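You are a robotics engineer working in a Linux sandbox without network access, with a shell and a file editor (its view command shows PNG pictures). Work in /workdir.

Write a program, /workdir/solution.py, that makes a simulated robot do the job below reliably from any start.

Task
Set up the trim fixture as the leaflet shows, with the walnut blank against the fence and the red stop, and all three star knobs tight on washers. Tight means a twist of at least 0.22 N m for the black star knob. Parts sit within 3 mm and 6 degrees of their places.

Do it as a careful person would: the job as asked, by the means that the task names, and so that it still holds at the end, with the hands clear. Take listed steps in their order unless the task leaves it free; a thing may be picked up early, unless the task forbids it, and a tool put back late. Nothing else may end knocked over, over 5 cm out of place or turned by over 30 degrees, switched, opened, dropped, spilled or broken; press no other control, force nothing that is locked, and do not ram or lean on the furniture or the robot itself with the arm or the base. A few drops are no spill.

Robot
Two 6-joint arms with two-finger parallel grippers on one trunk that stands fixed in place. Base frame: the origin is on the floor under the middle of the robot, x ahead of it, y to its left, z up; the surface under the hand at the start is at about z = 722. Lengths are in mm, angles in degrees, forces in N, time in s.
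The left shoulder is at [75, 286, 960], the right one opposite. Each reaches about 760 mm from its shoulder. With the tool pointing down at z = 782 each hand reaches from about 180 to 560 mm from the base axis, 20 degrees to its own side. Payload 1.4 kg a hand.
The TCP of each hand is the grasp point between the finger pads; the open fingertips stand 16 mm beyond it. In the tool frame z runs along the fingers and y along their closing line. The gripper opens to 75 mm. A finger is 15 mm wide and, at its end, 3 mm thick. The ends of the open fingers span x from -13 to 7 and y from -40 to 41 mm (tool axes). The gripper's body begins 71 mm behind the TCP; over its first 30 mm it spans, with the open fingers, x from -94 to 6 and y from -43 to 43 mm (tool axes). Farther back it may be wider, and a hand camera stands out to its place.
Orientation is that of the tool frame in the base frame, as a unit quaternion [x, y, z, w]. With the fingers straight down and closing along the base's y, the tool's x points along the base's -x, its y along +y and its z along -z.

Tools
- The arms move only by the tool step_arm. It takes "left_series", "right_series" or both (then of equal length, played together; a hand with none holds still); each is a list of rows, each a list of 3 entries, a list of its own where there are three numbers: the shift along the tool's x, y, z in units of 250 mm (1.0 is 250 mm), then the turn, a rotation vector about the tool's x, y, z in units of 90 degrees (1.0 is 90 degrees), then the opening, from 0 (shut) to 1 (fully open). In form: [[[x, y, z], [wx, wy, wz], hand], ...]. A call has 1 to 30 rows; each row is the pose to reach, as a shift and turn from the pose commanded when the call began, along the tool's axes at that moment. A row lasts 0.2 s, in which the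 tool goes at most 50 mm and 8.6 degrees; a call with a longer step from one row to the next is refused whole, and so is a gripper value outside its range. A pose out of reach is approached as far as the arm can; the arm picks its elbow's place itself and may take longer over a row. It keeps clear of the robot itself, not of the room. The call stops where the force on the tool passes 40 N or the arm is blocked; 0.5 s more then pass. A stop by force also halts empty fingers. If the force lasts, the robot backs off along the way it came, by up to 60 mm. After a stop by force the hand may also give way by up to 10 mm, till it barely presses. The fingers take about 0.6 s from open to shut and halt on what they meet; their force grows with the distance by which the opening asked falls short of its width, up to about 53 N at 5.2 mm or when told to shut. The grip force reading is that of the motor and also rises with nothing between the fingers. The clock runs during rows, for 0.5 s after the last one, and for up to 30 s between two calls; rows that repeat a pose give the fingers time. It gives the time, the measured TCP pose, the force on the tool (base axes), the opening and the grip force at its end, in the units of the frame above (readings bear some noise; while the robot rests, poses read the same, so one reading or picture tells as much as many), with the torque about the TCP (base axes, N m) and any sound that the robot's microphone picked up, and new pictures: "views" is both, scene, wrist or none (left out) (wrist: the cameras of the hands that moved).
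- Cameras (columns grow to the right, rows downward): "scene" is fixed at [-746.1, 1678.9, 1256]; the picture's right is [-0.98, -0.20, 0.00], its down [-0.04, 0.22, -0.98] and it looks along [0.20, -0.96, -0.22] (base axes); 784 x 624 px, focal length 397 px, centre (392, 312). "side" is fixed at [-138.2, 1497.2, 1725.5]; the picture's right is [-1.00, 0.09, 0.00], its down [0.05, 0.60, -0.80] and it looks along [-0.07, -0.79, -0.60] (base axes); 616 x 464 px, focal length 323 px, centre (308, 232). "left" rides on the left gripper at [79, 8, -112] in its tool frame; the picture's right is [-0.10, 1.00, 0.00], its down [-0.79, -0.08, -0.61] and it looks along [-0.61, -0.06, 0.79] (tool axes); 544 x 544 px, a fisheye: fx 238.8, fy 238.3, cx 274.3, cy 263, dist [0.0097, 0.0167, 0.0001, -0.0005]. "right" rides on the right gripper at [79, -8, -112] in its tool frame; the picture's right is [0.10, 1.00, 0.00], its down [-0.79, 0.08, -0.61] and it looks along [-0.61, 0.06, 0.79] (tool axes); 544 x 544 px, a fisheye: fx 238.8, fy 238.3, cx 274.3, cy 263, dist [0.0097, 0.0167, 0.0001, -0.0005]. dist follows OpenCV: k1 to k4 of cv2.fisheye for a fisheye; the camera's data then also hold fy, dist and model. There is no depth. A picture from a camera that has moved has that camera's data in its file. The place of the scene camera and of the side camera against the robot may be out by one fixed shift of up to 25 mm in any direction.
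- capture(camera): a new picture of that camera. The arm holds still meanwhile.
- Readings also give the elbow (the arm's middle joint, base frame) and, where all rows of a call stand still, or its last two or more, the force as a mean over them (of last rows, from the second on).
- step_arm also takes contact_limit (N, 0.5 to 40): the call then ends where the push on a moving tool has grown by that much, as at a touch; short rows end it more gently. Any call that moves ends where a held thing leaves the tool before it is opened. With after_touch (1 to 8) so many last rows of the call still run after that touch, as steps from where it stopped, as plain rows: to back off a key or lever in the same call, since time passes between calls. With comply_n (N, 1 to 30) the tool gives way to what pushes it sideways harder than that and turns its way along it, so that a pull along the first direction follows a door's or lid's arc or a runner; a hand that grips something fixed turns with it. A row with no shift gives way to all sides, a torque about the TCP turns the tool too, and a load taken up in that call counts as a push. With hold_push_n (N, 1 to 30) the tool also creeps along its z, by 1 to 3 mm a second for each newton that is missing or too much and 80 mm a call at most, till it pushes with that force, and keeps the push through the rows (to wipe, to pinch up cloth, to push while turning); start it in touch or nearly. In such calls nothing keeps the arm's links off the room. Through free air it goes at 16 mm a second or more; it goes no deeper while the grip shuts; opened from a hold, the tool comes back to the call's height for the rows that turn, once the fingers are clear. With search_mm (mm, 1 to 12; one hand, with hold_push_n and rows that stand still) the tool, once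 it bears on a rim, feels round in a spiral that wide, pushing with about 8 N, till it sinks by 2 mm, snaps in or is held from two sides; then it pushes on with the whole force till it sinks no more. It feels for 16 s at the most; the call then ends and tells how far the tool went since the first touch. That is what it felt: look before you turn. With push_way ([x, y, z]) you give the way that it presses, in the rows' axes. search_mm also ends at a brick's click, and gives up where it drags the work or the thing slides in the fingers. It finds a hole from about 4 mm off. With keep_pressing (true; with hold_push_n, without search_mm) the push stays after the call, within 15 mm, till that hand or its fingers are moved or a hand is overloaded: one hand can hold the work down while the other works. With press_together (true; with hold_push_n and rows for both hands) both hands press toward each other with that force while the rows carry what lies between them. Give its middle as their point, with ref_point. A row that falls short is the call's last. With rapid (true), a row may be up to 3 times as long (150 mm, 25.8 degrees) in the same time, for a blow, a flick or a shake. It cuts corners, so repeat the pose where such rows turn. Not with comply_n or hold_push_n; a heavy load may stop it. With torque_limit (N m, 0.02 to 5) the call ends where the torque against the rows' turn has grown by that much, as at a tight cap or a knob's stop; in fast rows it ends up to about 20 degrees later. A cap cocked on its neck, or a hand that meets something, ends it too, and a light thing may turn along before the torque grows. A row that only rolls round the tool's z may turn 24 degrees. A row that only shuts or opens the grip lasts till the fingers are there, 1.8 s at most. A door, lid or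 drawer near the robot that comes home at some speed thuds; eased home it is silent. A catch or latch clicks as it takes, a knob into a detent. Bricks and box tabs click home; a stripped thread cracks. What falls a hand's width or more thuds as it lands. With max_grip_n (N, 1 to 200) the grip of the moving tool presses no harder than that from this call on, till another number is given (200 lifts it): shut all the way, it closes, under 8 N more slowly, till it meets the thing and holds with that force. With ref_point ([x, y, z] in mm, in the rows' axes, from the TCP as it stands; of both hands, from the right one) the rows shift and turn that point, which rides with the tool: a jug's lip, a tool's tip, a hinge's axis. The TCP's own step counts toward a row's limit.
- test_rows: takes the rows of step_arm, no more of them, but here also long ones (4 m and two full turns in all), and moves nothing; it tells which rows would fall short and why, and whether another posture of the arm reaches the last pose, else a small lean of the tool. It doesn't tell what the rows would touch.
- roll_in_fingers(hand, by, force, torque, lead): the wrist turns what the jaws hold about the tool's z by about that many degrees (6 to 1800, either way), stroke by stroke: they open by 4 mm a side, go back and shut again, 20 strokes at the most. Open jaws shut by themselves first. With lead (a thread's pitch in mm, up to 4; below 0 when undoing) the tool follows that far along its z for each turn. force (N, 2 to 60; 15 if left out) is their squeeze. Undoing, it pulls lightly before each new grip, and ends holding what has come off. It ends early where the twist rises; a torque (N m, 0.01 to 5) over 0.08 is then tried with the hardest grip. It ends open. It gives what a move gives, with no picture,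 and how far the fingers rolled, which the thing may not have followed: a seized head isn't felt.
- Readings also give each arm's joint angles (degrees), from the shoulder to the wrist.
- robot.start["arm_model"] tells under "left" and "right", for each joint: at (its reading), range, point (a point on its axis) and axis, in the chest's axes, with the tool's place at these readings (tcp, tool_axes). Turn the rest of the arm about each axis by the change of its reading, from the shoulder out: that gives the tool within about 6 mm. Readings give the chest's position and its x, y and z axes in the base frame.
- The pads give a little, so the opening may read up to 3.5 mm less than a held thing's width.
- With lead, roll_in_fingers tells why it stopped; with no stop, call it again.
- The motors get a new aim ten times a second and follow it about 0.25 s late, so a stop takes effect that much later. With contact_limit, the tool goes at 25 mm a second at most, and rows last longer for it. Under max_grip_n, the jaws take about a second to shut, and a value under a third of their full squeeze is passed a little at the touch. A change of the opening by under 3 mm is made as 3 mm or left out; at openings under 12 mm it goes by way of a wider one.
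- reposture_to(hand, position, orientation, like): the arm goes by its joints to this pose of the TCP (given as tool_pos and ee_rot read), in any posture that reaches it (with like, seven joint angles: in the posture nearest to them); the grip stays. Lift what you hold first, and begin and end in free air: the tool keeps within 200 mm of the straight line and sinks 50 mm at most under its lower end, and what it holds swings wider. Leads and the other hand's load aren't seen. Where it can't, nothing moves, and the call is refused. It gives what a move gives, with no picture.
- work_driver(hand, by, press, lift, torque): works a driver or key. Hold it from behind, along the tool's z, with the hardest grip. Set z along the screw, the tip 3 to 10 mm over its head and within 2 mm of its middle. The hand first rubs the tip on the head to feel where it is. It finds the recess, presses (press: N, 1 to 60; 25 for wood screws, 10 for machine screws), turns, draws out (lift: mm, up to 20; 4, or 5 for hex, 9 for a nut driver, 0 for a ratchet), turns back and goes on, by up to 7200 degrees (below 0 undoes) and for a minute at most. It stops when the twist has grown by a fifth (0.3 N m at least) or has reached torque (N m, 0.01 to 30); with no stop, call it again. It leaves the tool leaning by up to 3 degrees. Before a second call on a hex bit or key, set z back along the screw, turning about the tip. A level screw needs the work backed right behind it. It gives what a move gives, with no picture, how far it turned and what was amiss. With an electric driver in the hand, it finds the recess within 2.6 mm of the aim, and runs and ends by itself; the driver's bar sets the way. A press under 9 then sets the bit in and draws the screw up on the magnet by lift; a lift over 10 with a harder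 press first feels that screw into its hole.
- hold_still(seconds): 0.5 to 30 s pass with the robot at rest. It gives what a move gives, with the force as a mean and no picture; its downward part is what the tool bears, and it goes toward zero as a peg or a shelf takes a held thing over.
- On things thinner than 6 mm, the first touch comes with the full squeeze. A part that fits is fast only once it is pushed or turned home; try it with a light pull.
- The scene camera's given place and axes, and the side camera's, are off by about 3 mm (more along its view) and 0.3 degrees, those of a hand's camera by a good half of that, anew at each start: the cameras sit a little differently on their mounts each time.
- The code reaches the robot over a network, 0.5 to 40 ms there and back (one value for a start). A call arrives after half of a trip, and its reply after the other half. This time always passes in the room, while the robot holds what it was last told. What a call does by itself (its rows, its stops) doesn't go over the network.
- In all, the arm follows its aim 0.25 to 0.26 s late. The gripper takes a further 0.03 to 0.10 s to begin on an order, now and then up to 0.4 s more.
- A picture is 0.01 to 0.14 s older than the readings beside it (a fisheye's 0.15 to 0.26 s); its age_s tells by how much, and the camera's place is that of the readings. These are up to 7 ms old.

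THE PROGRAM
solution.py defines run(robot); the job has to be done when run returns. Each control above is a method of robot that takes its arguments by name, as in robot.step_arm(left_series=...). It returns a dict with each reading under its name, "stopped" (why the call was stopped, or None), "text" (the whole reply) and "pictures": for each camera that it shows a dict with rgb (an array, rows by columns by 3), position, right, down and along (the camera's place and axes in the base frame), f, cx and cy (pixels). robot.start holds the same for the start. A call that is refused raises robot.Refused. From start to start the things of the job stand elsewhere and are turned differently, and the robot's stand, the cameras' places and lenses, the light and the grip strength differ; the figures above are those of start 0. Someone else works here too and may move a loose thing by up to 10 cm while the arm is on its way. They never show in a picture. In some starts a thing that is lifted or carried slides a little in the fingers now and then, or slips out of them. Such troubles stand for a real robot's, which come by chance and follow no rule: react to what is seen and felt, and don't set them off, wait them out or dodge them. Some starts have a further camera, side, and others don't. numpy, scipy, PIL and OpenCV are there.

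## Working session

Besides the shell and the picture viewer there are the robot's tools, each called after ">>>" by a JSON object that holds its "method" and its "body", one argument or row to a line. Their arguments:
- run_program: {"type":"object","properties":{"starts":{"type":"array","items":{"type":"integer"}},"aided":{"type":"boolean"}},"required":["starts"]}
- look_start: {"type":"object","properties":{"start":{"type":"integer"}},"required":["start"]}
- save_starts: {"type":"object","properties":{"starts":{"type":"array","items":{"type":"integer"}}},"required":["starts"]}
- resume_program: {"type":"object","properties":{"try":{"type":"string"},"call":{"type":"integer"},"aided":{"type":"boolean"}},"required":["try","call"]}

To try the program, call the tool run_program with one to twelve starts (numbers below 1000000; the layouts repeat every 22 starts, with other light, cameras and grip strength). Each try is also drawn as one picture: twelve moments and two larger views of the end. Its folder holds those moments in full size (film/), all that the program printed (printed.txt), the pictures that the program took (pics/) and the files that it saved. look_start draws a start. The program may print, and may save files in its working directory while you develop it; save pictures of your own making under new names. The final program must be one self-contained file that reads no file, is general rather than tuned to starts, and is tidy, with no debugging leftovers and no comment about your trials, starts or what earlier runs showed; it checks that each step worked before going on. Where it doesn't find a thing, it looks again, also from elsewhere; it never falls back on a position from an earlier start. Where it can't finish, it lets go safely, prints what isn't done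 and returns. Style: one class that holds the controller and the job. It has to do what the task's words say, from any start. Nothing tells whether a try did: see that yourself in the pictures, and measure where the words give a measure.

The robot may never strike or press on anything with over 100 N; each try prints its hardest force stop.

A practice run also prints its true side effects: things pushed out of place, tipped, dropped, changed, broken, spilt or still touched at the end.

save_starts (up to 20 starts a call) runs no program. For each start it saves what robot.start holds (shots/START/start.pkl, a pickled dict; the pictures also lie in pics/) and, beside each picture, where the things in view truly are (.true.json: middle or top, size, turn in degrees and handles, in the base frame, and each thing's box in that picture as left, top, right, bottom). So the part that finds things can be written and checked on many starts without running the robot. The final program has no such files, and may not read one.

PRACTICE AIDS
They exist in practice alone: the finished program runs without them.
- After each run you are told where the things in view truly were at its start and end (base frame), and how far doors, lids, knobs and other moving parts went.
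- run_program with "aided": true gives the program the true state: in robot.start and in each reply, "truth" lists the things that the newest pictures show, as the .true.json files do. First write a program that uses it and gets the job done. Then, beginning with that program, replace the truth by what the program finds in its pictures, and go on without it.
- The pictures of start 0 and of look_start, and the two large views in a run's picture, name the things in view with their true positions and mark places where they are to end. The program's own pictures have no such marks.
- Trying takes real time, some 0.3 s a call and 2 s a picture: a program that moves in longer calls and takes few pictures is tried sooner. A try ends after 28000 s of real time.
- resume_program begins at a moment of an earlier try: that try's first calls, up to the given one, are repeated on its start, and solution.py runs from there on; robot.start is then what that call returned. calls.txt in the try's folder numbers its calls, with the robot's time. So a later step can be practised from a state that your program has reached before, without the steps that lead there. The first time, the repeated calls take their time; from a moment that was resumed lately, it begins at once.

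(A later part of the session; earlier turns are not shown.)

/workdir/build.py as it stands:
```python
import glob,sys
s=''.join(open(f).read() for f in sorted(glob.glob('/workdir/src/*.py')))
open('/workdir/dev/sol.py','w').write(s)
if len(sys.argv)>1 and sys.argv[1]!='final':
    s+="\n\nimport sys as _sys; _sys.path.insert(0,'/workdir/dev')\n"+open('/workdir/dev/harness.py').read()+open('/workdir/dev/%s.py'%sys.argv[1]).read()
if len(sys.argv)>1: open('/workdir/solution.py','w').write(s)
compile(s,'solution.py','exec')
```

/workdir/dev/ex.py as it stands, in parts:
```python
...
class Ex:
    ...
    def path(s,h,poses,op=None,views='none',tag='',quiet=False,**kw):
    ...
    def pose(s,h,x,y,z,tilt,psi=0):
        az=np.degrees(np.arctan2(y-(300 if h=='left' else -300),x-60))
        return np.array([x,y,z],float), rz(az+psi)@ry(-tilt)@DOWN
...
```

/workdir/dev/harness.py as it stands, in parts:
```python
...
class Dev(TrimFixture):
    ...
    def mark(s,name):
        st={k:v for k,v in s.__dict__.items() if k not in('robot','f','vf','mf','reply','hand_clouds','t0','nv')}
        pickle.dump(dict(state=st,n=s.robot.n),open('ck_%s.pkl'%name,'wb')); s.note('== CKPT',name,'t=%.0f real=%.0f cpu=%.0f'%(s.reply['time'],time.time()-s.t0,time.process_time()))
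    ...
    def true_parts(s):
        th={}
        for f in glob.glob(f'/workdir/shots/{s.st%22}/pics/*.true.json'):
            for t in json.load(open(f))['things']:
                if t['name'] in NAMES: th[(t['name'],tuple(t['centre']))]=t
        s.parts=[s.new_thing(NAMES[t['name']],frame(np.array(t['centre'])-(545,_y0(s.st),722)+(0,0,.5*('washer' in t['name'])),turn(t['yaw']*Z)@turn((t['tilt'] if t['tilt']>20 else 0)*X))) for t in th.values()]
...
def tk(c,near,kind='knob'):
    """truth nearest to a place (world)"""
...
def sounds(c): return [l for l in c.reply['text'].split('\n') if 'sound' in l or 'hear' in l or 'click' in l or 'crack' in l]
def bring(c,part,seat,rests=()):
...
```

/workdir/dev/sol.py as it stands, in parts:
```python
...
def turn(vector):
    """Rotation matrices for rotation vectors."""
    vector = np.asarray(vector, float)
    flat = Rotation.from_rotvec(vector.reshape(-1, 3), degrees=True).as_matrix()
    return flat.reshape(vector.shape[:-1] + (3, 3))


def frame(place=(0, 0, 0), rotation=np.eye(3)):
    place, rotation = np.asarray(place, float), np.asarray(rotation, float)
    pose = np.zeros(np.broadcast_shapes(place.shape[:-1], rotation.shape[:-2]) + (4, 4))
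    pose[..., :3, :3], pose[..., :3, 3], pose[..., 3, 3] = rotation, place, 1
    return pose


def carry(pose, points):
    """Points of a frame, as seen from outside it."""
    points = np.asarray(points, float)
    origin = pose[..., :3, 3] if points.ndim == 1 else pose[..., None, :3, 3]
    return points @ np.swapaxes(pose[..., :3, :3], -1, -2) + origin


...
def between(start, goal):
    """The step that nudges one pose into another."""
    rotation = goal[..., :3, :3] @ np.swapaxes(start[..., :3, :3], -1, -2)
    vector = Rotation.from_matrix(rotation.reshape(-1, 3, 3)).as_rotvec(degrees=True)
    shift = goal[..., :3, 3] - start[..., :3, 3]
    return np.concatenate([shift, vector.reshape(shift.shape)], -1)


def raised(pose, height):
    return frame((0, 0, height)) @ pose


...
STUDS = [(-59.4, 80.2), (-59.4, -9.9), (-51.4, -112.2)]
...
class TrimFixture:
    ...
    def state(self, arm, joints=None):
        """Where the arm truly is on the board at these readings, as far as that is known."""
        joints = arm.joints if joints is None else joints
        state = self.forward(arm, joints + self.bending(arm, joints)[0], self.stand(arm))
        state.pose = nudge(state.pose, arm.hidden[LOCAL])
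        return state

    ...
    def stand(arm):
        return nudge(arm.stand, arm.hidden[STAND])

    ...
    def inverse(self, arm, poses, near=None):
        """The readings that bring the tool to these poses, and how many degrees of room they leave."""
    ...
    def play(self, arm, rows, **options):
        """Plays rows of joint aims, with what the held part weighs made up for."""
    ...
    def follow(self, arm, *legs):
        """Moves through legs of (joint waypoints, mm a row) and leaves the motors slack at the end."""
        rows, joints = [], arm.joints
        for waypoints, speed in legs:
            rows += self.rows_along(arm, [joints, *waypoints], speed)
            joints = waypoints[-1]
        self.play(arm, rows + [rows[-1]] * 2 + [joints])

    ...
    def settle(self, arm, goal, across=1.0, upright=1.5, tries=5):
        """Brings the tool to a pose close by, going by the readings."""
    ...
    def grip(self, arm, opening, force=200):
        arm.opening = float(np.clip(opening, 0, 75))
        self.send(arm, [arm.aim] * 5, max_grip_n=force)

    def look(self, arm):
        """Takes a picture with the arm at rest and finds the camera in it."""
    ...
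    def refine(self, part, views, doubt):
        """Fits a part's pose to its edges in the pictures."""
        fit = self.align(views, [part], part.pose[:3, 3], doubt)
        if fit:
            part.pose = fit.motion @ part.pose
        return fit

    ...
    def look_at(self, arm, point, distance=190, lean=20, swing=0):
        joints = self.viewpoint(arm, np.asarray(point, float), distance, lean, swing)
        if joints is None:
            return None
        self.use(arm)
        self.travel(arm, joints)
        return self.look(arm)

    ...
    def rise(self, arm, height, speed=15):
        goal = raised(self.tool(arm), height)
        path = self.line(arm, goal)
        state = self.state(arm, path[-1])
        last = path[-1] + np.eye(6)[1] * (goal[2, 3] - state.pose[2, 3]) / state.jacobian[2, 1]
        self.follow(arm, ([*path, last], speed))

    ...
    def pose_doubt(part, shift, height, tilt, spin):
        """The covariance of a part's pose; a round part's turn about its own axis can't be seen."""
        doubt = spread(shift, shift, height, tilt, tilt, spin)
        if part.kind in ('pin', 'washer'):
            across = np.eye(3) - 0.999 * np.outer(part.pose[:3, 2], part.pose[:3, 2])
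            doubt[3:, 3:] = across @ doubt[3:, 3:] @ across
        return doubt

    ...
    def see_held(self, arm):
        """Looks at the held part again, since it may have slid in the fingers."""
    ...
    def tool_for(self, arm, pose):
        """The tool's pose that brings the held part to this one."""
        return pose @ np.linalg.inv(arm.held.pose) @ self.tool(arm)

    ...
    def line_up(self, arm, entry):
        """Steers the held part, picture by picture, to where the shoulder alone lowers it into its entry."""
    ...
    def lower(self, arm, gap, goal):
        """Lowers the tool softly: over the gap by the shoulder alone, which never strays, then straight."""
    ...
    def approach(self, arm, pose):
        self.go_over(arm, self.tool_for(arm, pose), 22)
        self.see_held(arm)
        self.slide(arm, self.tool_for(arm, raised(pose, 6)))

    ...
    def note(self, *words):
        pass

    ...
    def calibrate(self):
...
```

```bash
cd /workdir
cat > dev/k2.py <<'E'
def swung(tool,at,a): return frame(at)@frame(rotation=turn(np.asarray(a,float)[...,None]*Z))@frame(-np.asarray(at))@tool
def run(robot):
    st=int(os.path.basename(os.getcwd()).split('start')[1].split('_')[0])
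    c=Dev(robot,ckpt='/workdir/runs/017_start%d/ck_washers.pkl'%st)
    try:
        get=lambda k:max([t for t in c.parts if t.kind==k and not t.placed],key=lambda t:t.pose[1,3]-.01*t.pose[0,3])
        k=get('knob'); arm,s=bring(c,k,frame((*STUDS[0],59.5)))
        entry=raised(s,14); at=entry[:3,3]
        def tell(tag,*m): c.note(tag,*m,'w',arm.width,c.reply[arm.name+'_grip_force'],'F',arm.force,'T',c.reply[arm.name+'_torque'],tk(c,at),sounds(c))
        c.approach(arm,entry); h=c.line_up(arm,entry)
        c.lower(arm,h+2.5,c.tool_for(arm,raised(entry,-7))); c.see_held(arm); tell('lowered',k.pose[:3,3])
        t0=c.tool_for(arm,frame((*at[:2],k.pose[2,3]-1),entry[:3,:3])); z0=k.pose[2,3]
        arm.held=None; c.grip(arm,0,15)
        done=False
        for n in range(30):
            for a in (0,-40,-80):
                y0=tk(c,at)[2]
                q,room=c.inverse(arm,swung(t0,at,a-np.linspace(8,40,5)),arm.joints)
                c.follow(arm,(q,40)); lag=q[-1]-arm.joints
                dy=(y0-tk(c,at)[2])%360
                tell('turn',n,a,dy,lag)
                if dy<30 or dy>300: done=True; break
            if done: break
            c.grip(arm,54); 
            q,room=c.inverse(arm,swung(t0,at,np.linspace(-100,0,6)),arm.joints); c.follow(arm,(q,80))
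            v=c.look(arm); c.refine(k,[v],c.pose_doubt(k,.5,1,.5,3)); c.note('height',k.pose[:3,3],between(entry,k.pose)[3:])
            t0=raised(t0,k.pose[2,3]-z0); z0=k.pose[2,3]
            c.settle(arm,t0,1.5,1.5); c.grip(arm,0,15)
        c.grip(arm,54)
        y=tk(c,at)[2]-np.degrees(np.arctan2(entry[1,0],entry[0,0])); y=(y+60)%60-60
        t1=swung(t0,at,y); c.follow(arm,(c.inverse(arm,swung(t0,at,np.linspace(a-40,y,6)),arm.joints)[0],60)); c.look(arm); c.settle(arm,t1,1.5,1.5)
        c.grip(arm,0,200); tell('firm')
        q0=arm.joints
        for a in np.arange(1,25,1.):
            q=q0+np.eye(6)[5]*(-a)*np.sign(c.state(arm).jacobian[5,5])
            c.play(arm,[q,q,q]); tell('step',a,arm.joints-q0,q-arm.joints)
            if sounds(c): break
        c.play(arm,[arm.joints]*2); c.grip(arm,54); c.rise(arm,45); v=c.look(arm); c.refine(k,[v],c.pose_doubt(k,.5,1,.5,30)); tell('up')
    except Exception: c.note(traceback.format_exc()); print(traceback.format_exc()[-300:])
E
python3 build.py k2
```

```text
(no output)
```

>>> {"method": "resume_program", "body": {
  "try": "017_start6",
  "call": 303,
  "aided": true
}}

```text
start 6: the program ran to its end; ended at 930 s after 205 calls; force stops 0; side effects: none; picture: runs/019_start6/film.png
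truly, at the start (base frame, mm): brass dowel pin middle [460.0, -83.0, 759.0], turned -90.0 degrees; brass dowel pin middle [460.0, -127.0, 759.0], turned -90.0 degrees; beech fence bar middle [545.0, 445.0, 749.0], turned 0.0 degrees; red stop block middle [621.0, 218.0, 742.0], turned 0.0 degrees; walnut edging blank middle [545.0, 505.0, 744.0], turned 0.0 degrees; yellow featherboard middle [598.0, 618.0, 742.0], turned 75.0 degrees; thick steel washer middle [460.0, -22.0, 743.0], turned -90.0 degrees; thick steel washer middle [515.0, -22.0, 743.0], turned -90.0 degrees; thick steel washer middle [570.0, -22.0, 743.0], turned -90.0 degrees; black star knob middle [390.0, 32.0, 746.0], turned -84.0 degrees; black star knob middle [514.0, -146.0, 746.0], turned -154.0 degrees; black star knob middle [618.0, -116.0, 746.0], turned 124.0 degrees; studded fixture plate middle [510.0, 240.0, 759.0], turned -90.0 degrees; fixture parts board middle [545.0, 240.0, 735.0], turned -90.0 degrees
truly, at the end (base frame, mm): brass dowel pin middle [558.0, 341.0, 764.0], turned -46.0 degrees; brass dowel pin middle [558.0, 141.0, 764.0], turned -58.0 degrees; beech fence bar middle [558.0, 241.0, 766.0], turned -90.0 degrees; red stop block middle [506.0, 128.0, 759.0], turned -90.0 degrees; walnut edging blank middle [537.0, 261.0, 761.0], turned -90.0 degrees; yellow featherboard middle [500.0, 276.0, 759.0], turned -90.0 degrees; thick steel washer middle [486.0, 321.0, 768.0], turned 61.0 degrees; thick steel washer middle [485.0, 231.0, 768.0], turned -75.0 degrees; thick steel washer middle [494.0, 128.0, 768.0], turned -75.0 degrees; black star knob middle [486.0, 320.0, 782.0], turned -53.0 degrees; black star knob middle [514.0, -146.0, 746.0], turned -154.0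 degrees; black star knob middle [618.0, -116.0, 746.0], turned 124.0 degrees; studded fixture plate middle [510.0, 240.0, 759.0], turned -90.0 degrees; fixture parts board middle [545.0, 240.0, 735.0], turned -90.0 degrees; trim fixture leaflet middle [819.0, 254.0, 855.0], turned -90.0 degrees
```

```bash
cd /workdir; grep -v " view \| refine " runs/019_start6/log.txt | sed "s/  */ /g; s/'TRUE', //; s/, {}) \[\]//; s/\.0,/,/g" | cut -c1-200 | awk '/ turn /{if($4!=-80 && $3<13) next} {print}'
```

```text
303 PLAN knob left 3.19 1 tilt 0.0 0.0 [-7.6 47.6 76.9 55.2 89.1 52. ]
308 gripped 33.9 [ 0.5 0.5 -0.8 0.2 0.2 0.1]
314 line 0 [ 0.9 -0.4 0. -0.1 0.3 -0.2] 5.21
316 line 1 [ 0.1 0.2 0. -0.1 0.3 -1.4] 5.25
318 lowered [-59.2 80.7 66.6] w 33.9 51.0 F [-0.5 -0.2 -0.1] T [0.03, -0.11, 0.03] ([-59, 80, 67.0], 0, 0
322 turn 0 -80 40.0 [ 0.1 0.4 -0.5 0.5 0.1 0. ] w 34.5 17.9 F [ 1.9 -0.9 1.8] T [-0.02, 0.07, 0.01] ([-59, 80, 67.0], -120, 0
325 height [-59.4 80.6 66.4] [ 0.2 -0.2 -0. ]
332 turn 1 -80 40.0 [ 0.1 0.1 -0.2 0.3 0.1 -0.3] w 34.5 14.5 F [ 0.8 0.1 -0.2] T [0.05, -0.07, 0.05] ([-59, 80, 67.0], 121, 0
335 height [-59.4 80.2 66. ] [ 0.3 -0.1 0.4]
340 turn 2 -80 40.0 [ 0.1 0.2 -0.3 0.7 0.1 -0.6] w 34.8 11.1 F [ 0.9 -1. 0.5] T [0.03, -0.15, 0.07] ([-59, 80, 66.0], 1, 0
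343 height [-59.5 80.2 65.9] [ 0.3 -0.2 1. ]
348 turn 3 -80 40.0 [ 0. 0.1 -0.3 0.6 0.1 -0.5] w 34.8 10.1 F [ 1.5 -0.7 1.4] T [-0.01, -0.17, 0.06] ([-59, 80, 66.0], -119, 0
351 height [-59.6 80.4 65.6] [ 0.3 -0.1 1.2]
356 turn 4 -80 41.0 [ 0.1 0.1 -0.5 0.8 0.1 -0.4] w 34.8 9.6 F [ 1.2 -2. 0.6] T [0.01, -0.09, 0.06] ([-59, 80, 65.0], 121, 0
359 height [-59.5 80.4 65. ] [ 0.3 -0.1 1.1]
364 turn 5 -80 41.0 [-0.1 0.2 -0.4 0.6 0. -0.3] w 34.8 9.6 F [ 0.3 -1.2 0.3] T [0.01, -0.16, 0.05] ([-59, 80, 65.0], 1, 0
367 height [-59.6 80.5 64.7] [ 0.3 -0.1 1.3]
373 turn 6 -80 41.0 [-0.1 0.1 -0.3 0.6 0.2 -0.6] w 34.8 9.1 F [ 0. -0.6 0.5] T [-0.04, -0.13, 0.05] ([-59, 80, 64.0], -119, 0
376 height [-59.5 80.3 64.2] [ 0.3 -0.1 1.6]
383 turn 7 -80 40.0 [-0.1 0.2 -0.4 0.6 0.2 -0.6] w 34.8 10.7 F [ 0. -0.2 -0.4] T [0.01, -0.11, 0.03] ([-59, 80, 64.0], 121, 0
386 height [-59.5 80.2 63.8] [ 0.3 -0.1 1.4]
394 turn 8 -80 40.0 [ 0. 0. -0.2 0.6 0.1 -0.4] w 34.8 10.2 F [ 2.3 -0.9 1.3] T [-0.01, -0.05, 0.05] ([-59, 80, 64.0], 1, 0
397 height [-59.6 80.1 63.4] [ 0.3 -0.1 1.3]
402 turn 9 -80 40.0 [ 0. 0. -0.3 0.6 -0. -0.5] w 34.8 10.5 F [ 2.2 -0.6 0. ] T [0.03, -0.14, 0.06] ([-59, 80, 63.0], -119, 0
405 height [-59.6 80.3 63. ] [ 0.2 -0.1 0.9]
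410 turn 10 -80 40.0 [-0. 0.4 -0.4 0.6 0.1 -0.6] w 34.8 9.6 F [-1.8 0.2 -0.2] T [0.02, -0.18, 0.06] ([-59, 80, 63.0], 121, 0
413 height [-59.5 80.2 62.4] [0.3 0. 1.1]
418 turn 11 -80 40.0 [ 0. -0. -0.3 0.7 0. -0.5] w 34.8 10.5 F [ 1.5 -1.1 0.5] T [0.01, -0.15, 0.03] ([-59, 80, 62.0], 1, 0
421 height [-59.6 80.3 62.2] [ 0.3 -0. 1.4]
427 turn 12 -80 40.0 [ 0. 0.1 -0.4 0.7 0.2 -0.5] w 34.8 10.0 F [ 1.1 -0.9 0.7] T [-0.02, -0.09, 0.04] ([-59, 80, 62.0], -119, 0
430 height [-59.6 80.3 61.7] [ 0.3 -0. 1. ]
433 turn 13 0 40.0 [-0. 0.2 -0.8 0.6 0.1 -0.5] w 34.8 10.0 F [ 0.3 -1.6 0.3] T [0.1, 0.01, 0.05] ([-59, 80, 62.0], -159, 0
434 turn 13 -40 40.0 [ 0. 0.1 -0.5 0.5 -0. -0.3] w 34.8 10.0 F [-1.3 -0.2 0.8] T [0.1, -0.16, 0.03] ([-59, 80, 62.0], 161, 0
435 turn 13 -80 40.0 [-0. 0.1 -0.7 0.9 0.1 -0.4] w 34.8 10.0 F [ 2. -0.4 0. ] T [0.01, -0.05, 0.04] ([-59, 80, 62.0], 121, 0
438 height [-59.6 80.2 61.4] [ 0.3 -0. 1. ]
441 turn 14 0 40.0 [-0. 0.1 -0.4 0.4 0.1 -0.4] w 34.8 10.1 F [ 1.4 -0.5 0.5] T [0.09, 0.04, 0.02] ([-59, 80, 61.0], 81, 0
442 turn 14 -40 40.0 [-0.1 0.2 -0.6 0.7 -0.1 -0.6] w 34.8 10.3 F [1. 0. 0.2] T [0.12, -0.12, 0.0] ([-59, 80, 61.0], 41, 0
443 turn 14 -80 40.0 [-0.1 0.3 -0.7 1. 0.1 -0.7] w 34.8 9.8 F [ 1.2 0.6 -0.3] T [-0.03, -0.09, 0.03] ([-59, 80, 61.0], 1, 0
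446 height [-59.6 80.3 60.9] [ 0.3 -0. 1.3]
448 turn 15 0 40.0 [-0.1 0. -0.4 0.4 -0.1 -0.3] w 34.8 10.5 F [ 2.1 -0.9 0.2] T [0.1, 0.05, 0.02] ([-59, 80, 61.0], -39, 0
449 turn 15 -40 40.0 [ 0.1 -0.1 -0.1 0.3 0. -0.5] w 34.8 10.2 F [0.3 0. 1.5] T [-0.03, 0.06, 0.06] ([-59, 80, 61.0], -79, 0
450 turn 15 -80 40.0 [-0. 0.2 -0.6 0.9 0. -0.4] w 34.8 10.4 F [1.6 0.1 1.5] T [-0.04, -0.02, 0.06] ([-59, 80, 61.0], -119, 0
453 height [-59.5 80.1 60.4] [ 0.4 -0. 0.7]
456 turn 16 0 40.0 [-0. 0.1 -0.4 0.5 -0. -0.4] w 34.8 10.4 F [ 0.2 -1.2 0.1] T [0.04, 0.1, 0.01] ([-59, 80, 61.0], -159, 0
457 turn 16 -40 40.0 [-0. 0.3 -0.7 0.9 -0.1 -0.3] w 34.8 10.1 F [ 1. -0.4 -0.5] T [0.03, -0.07, 0.04] ([-59, 80, 60.0], 161, 0
458 turn 16 -80 40.0 [-0.1 0.3 -0.7 0.9 0. -0.3] w 34.8 10.5 F [-0.1 -0.1 -0.3] T [0.04, -0.13, -0.01] ([-59, 80, 60.0], 121, 0
461 height [-59.7 80.4 60.2] [0.3 0. 0.5]
464 turn 17 0 39.0 [-0. 0.2 -0.5 0.4 -0.1 -0.5] w 34.8 10.3 F [-2.7 -3. 0.3] T [0.1, -0.06, 0.03] ([-59, 80, 60.0], 81, 0
465 turn 17 -40 40.0 [-0.1 0. -0.1 0.3 -0. -0.5] w 34.8 10.2 F [ 0.5 -0.2 1.4] T [0.07, 0.01, 0.03] ([-59, 80, 60.0], 41, 0
466 turn 17 -80 39.0 [-0.1 0.1 -0.3 0.6 -0.1 -1. ] w 34.8 10.4 F [ 1.5 -1. 1.2] T [-0.04, -0.02, 0.09] ([-59, 80, 60.0], 2, 0
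469 height [-59.6 80.4 59.7] [0.2 0. 1.5]
472 turn 18 0 30.0 [ 0.3 0. -0.3 0.4 0. -4.1] w 36.3 17.7 F [ 1.6 -0.8 -0.1] T [0.24, 0.1, 0.58] ([-59, 80, 60.0], -28, 0
473 turn 18 -40 13.0 [-0.2 0.4 -0.4 2.3 0.5 -0.6] w 35.7 13.5 F [ 3.3 -0.6 -0.1] T [0.01, 0.06, 0.1] ([-59, 80, 60.0], -41, 0
480 firm w 33.9 51.2 F [0.4 0. 0.5] T [0, 0.02, 0.0] ([-59, 80, 60.0], -41, 0
481 step 1.0 [ 0. -0. 0. -0.1 -0. -0.1] [-0. 0. -0. 0.1 0. -0.9] w 33.9 50.6 F [4.4 0.3 2.5] T [-0.02, 0.14, 0.1] ([-59, 80, 60.0], -41, 0
482 step 2.0 [-0. 0. -0. -0. 0. -0.2] [ 0. -0. 0. 0. -0. -1.8] w 33.9 50.7 F [ 0.8 -0.1 -0.1] T [0.04, 0.04, 0.26] ([-59, 80, 60.0], -41, 0
483 step 3.0 [ 0. -0. 0. -0.1 0. -0.3] [-0. 0. -0. 0.1 -0. -2.7] w 33.9 51.0 F [ 4. -1.6 1. ] T [0.11, 0.14, 0.37] ([-59, 80, 60.0], -41, 0
484 step 4.0 [-0. -0. 0.1 -0.1 -0.1 -0.4] [ 0. 0. -0.1 0.1 0.1 -3.6] w 33.9 50.8 F [ 1.1 -1.5 0. ] T [0.05, 0.15, 0.48] ([-59, 80, 60.0], -41, 0
485 step 5.0 [-0. -0.1 0.1 -0.2 -0.1 -0.7] [ 0. 0.1 -0.1 0.2 0.1 -4.3] w 33.9 50.9 F [ 4. -0.7 2.5] T [0.16, 0.08, 0.57] ([-59, 80, 60.0], -41, 0
486 step 6.0 [-0.1 -0. 0. -0.1 -0.2 -0.9] [ 0.1 0. -0. 0.1 0.2 -5.1] w 33.9 50.5 F [ 1.7 -0.8 0.7] T [0.22, 0.08, 0.67] ([-59, 80, 60.0], -42, 0
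487 step 7.0 [-0. -0.1 0.1 -0.2 -0.3 -1.3] [ 0. 0.1 -0.1 0.2 0.3 -5.7] w 33.9 51.2 F [ 4.9 -1.3 2.1] T [0.27, 0.12, 0.82] ([-59, 80, 60.0], -42, 0
488 step 8.0 [ 0.1 -0.1 0.1 -0.2 -0.2 -1.6] [-0.1 0.1 -0.1 0.2 0.2 -6.4] w 33.9 50.1 F [ 4.9 -2.5 2.1] T [0.34, 0.16, 0.83] ([-59, 80, 60.0], -42, 0
489 step 9.0 [ 0.1 -0.1 0.1 -0.3 -0.3 -2.1] [-0.1 0.1 -0.1 0.3 0.3 -6.9] w 33.9 51.2 F [ 3. -2.4 0.6] T [0.26, 0.12, 0.98] ([-59, 80, 60.0], -43, 0
490 step 10.0 [ 0.1 -0.1 0.1 -0.3 -0.3 -2.5] [-0.1 0.1 -0.1 0.3 0.3 -7.5] w 33.9 51.6 F [ 4.2 -2.5 1.3] T [0.39, 0.29, 0.97] ([-59, 80, 60.0], -43, 0
491 step 11.0 [ 0.1 -0.1 0.2 -0.3 -0.4 -3.1] [-0.1 0.1 -0.2 0.3 0.4 -7.9] w 34.2 51.0 F [ 5.4 -2.7 1.2] T [0.43, 0.35, 1.09] ([-59, 80, 60.0], -43, 0
492 step 12.0 [ 0.1 -0.1 0.2 -0.4 -0.5 -3.7] [-0.1 0.1 -0.2 0.4 0.5 -8.3] w 34.2 50.9 F [ 4.9 -3.4 1.3] T [0.51, 0.32, 1.09] ([-59, 80, 60.0], -44, 0
493 step 13.0 [ 0. -0.1 0.2 -0.4 -0.6 -4.4] [-0. 0.1 -0.2 0.4 0.6 -8.6] w 34.2 51.7 F [ 4.7 -3.9 0.7] T [0.52, 0.36, 1.23] ([-59, 80, 60.0], -44, 0
494 step 14.0 [ 0.1 -0.2 0.2 -0.5 -0.7 -5.4] [-0.1 0.2 -0.2 0.5 0.7 -8.6] w 34.2 50.7 F [ 5.4 -4.1 1.7] T [0.5, 0.29, 1.18] ([-59, 80, 60.0], -45, 0
495 step 15.0 [ 0.1 -0.1 0.2 -0.5 -0.7 -6.2] [-0.1 0.1 -0.2 0.5 0.7 -8.8] w 34.2 51.1 F [ 3.5 -4. 1. ] T [0.43, 0.38, 1.2] ([-59, 80, 60.0], -46, 0
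496 step 16.0 [ 0.1 -0.2 0.2 -0.5 -0.8 -7. ] [-0.1 0.2 -0.2 0.5 0.8 -9. ] w 34.2 51.5 F [ 4.4 -3.4 1.8] T [0.38, 0.38, 1.25] ([-59, 80, 60.0], -47, 0
497 step 17.0 [ 0.1 -0.2 0.3 -0.5 -0.9 -7.6] [-0.1 0.2 -0.3 0.5 0.9 -9.4] w 34.2 50.8 F [ 4.8 -2.9 0.6] T [0.46, 0.37, 1.27] ([-59, 80, 60.0], -47, 0
498 step 18.0 [ 0.1 -0.2 0.3 -0.6 -1. -8.6] [-0.1 0.2 -0.3 0.6 1. -9.4] w 34.2 51.5 F [ 3.6 -3.7 0.7] T [0.57, 0.35, 1.29] ([-59, 80, 60.0], -48, 0
499 step 19.0 [ 0.1 -0.2 0.3 -0.6 -1.1 -9.3] [-0.1 0.2 -0.3 0.6 1.1 -9.7] w 34.2 51.0 F [ 4.1 -4.2 0.7] T [0.53, 0.29, 1.27] ([-59, 80, 60.0], -49, 0
500 step 20.0 [ 0.2 -0.2 0.3 -0.6 -1.2 -10.4] [-0.2 0.2 -0.3 0.6 1.2 -9.6] w 34.2 51.4 F [ 4.1 -5. 0.5] T [0.61, 0.35, 1.37] ([-59, 80, 60.0], -50, 0
501 step 21.0 [ 0.3 -0.2 0.3 -0.6 -1.2 -11. ] [ -0.3 0.2 -0.3 0.6 1.2 -10. ] w 34.2 51.7 F [ 2.6 -4.7 0.5] T [0.43, 0.22, 1.38] ([-59, 80, 60.0], -51, 0
502 step 22.0 [ 0.3 -0.2 0.3 -0.6 -1.3 -11.8] [ -0.3 0.2 -0.3 0.6 1.3 -10.2] w 34.2 51.0 F [ 2.6 -4.7 0.5] T [0.52, 0.35, 1.39] ([-59, 80, 60.0], -51, 0
503 step 23.0 [ 0.3 -0.2 0.3 -0.6 -1.4 -12.7] [ -0.3 0.2 -0.3 0.6 1.4 -10.3] w 34.2 50.7 F [ 0.8 -4.5 -0.9] T [0.48, 0.34, 1.38] ([-59, 80, 60.0], -52, 0
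504 step 24.0 [ 0.4 -0.2 0.3 -0.6 -1.5 -13.7] [ -0.4 0.2 -0.3 0.6 1.5 -10.3] w 34.5 50.6 F [ 1.5 -5.9 -1.2] T [0.47, 0.36, 1.46] ([-59, 80, 60.0], -53, 0
508 up w 54.3 0.0 F [-0.9 0.2 0.2] T [-0.02, 0, 0.0] ([-59, 80, 60.0], -53, 0
```

```bash
cd /workdir
cat > dev/e5.py <<'E'
def run(robot):
    c=Dev(robot)
    try:
        c.true_parts(); c.calibrate(); c.mark('cal')
        P=[t for t in c.parts if t.kind in('knob','stop','featherboard','blank')]+[[t for t in c.parts if t.kind=='washer'][0]]
        for t in sorted(P,key=lambda t:t.pose[1,3]):
            p=t.pose[:3,3]
            arm=min(c.arms,key=lambda a:np.linalg.norm(carry(c.stand(a),a.points[0])-p))
            for sw in (-25,25):
                v=c.look_at(arm,p+(0,0,10),200,15,sw); c.note('LOOKED',t.kind,v.n if v else None)
    except Exception: c.note(traceback.format_exc()); print(traceback.format_exc()[-100:])
E
python3 build.py e5
```

```text
(no output)
```

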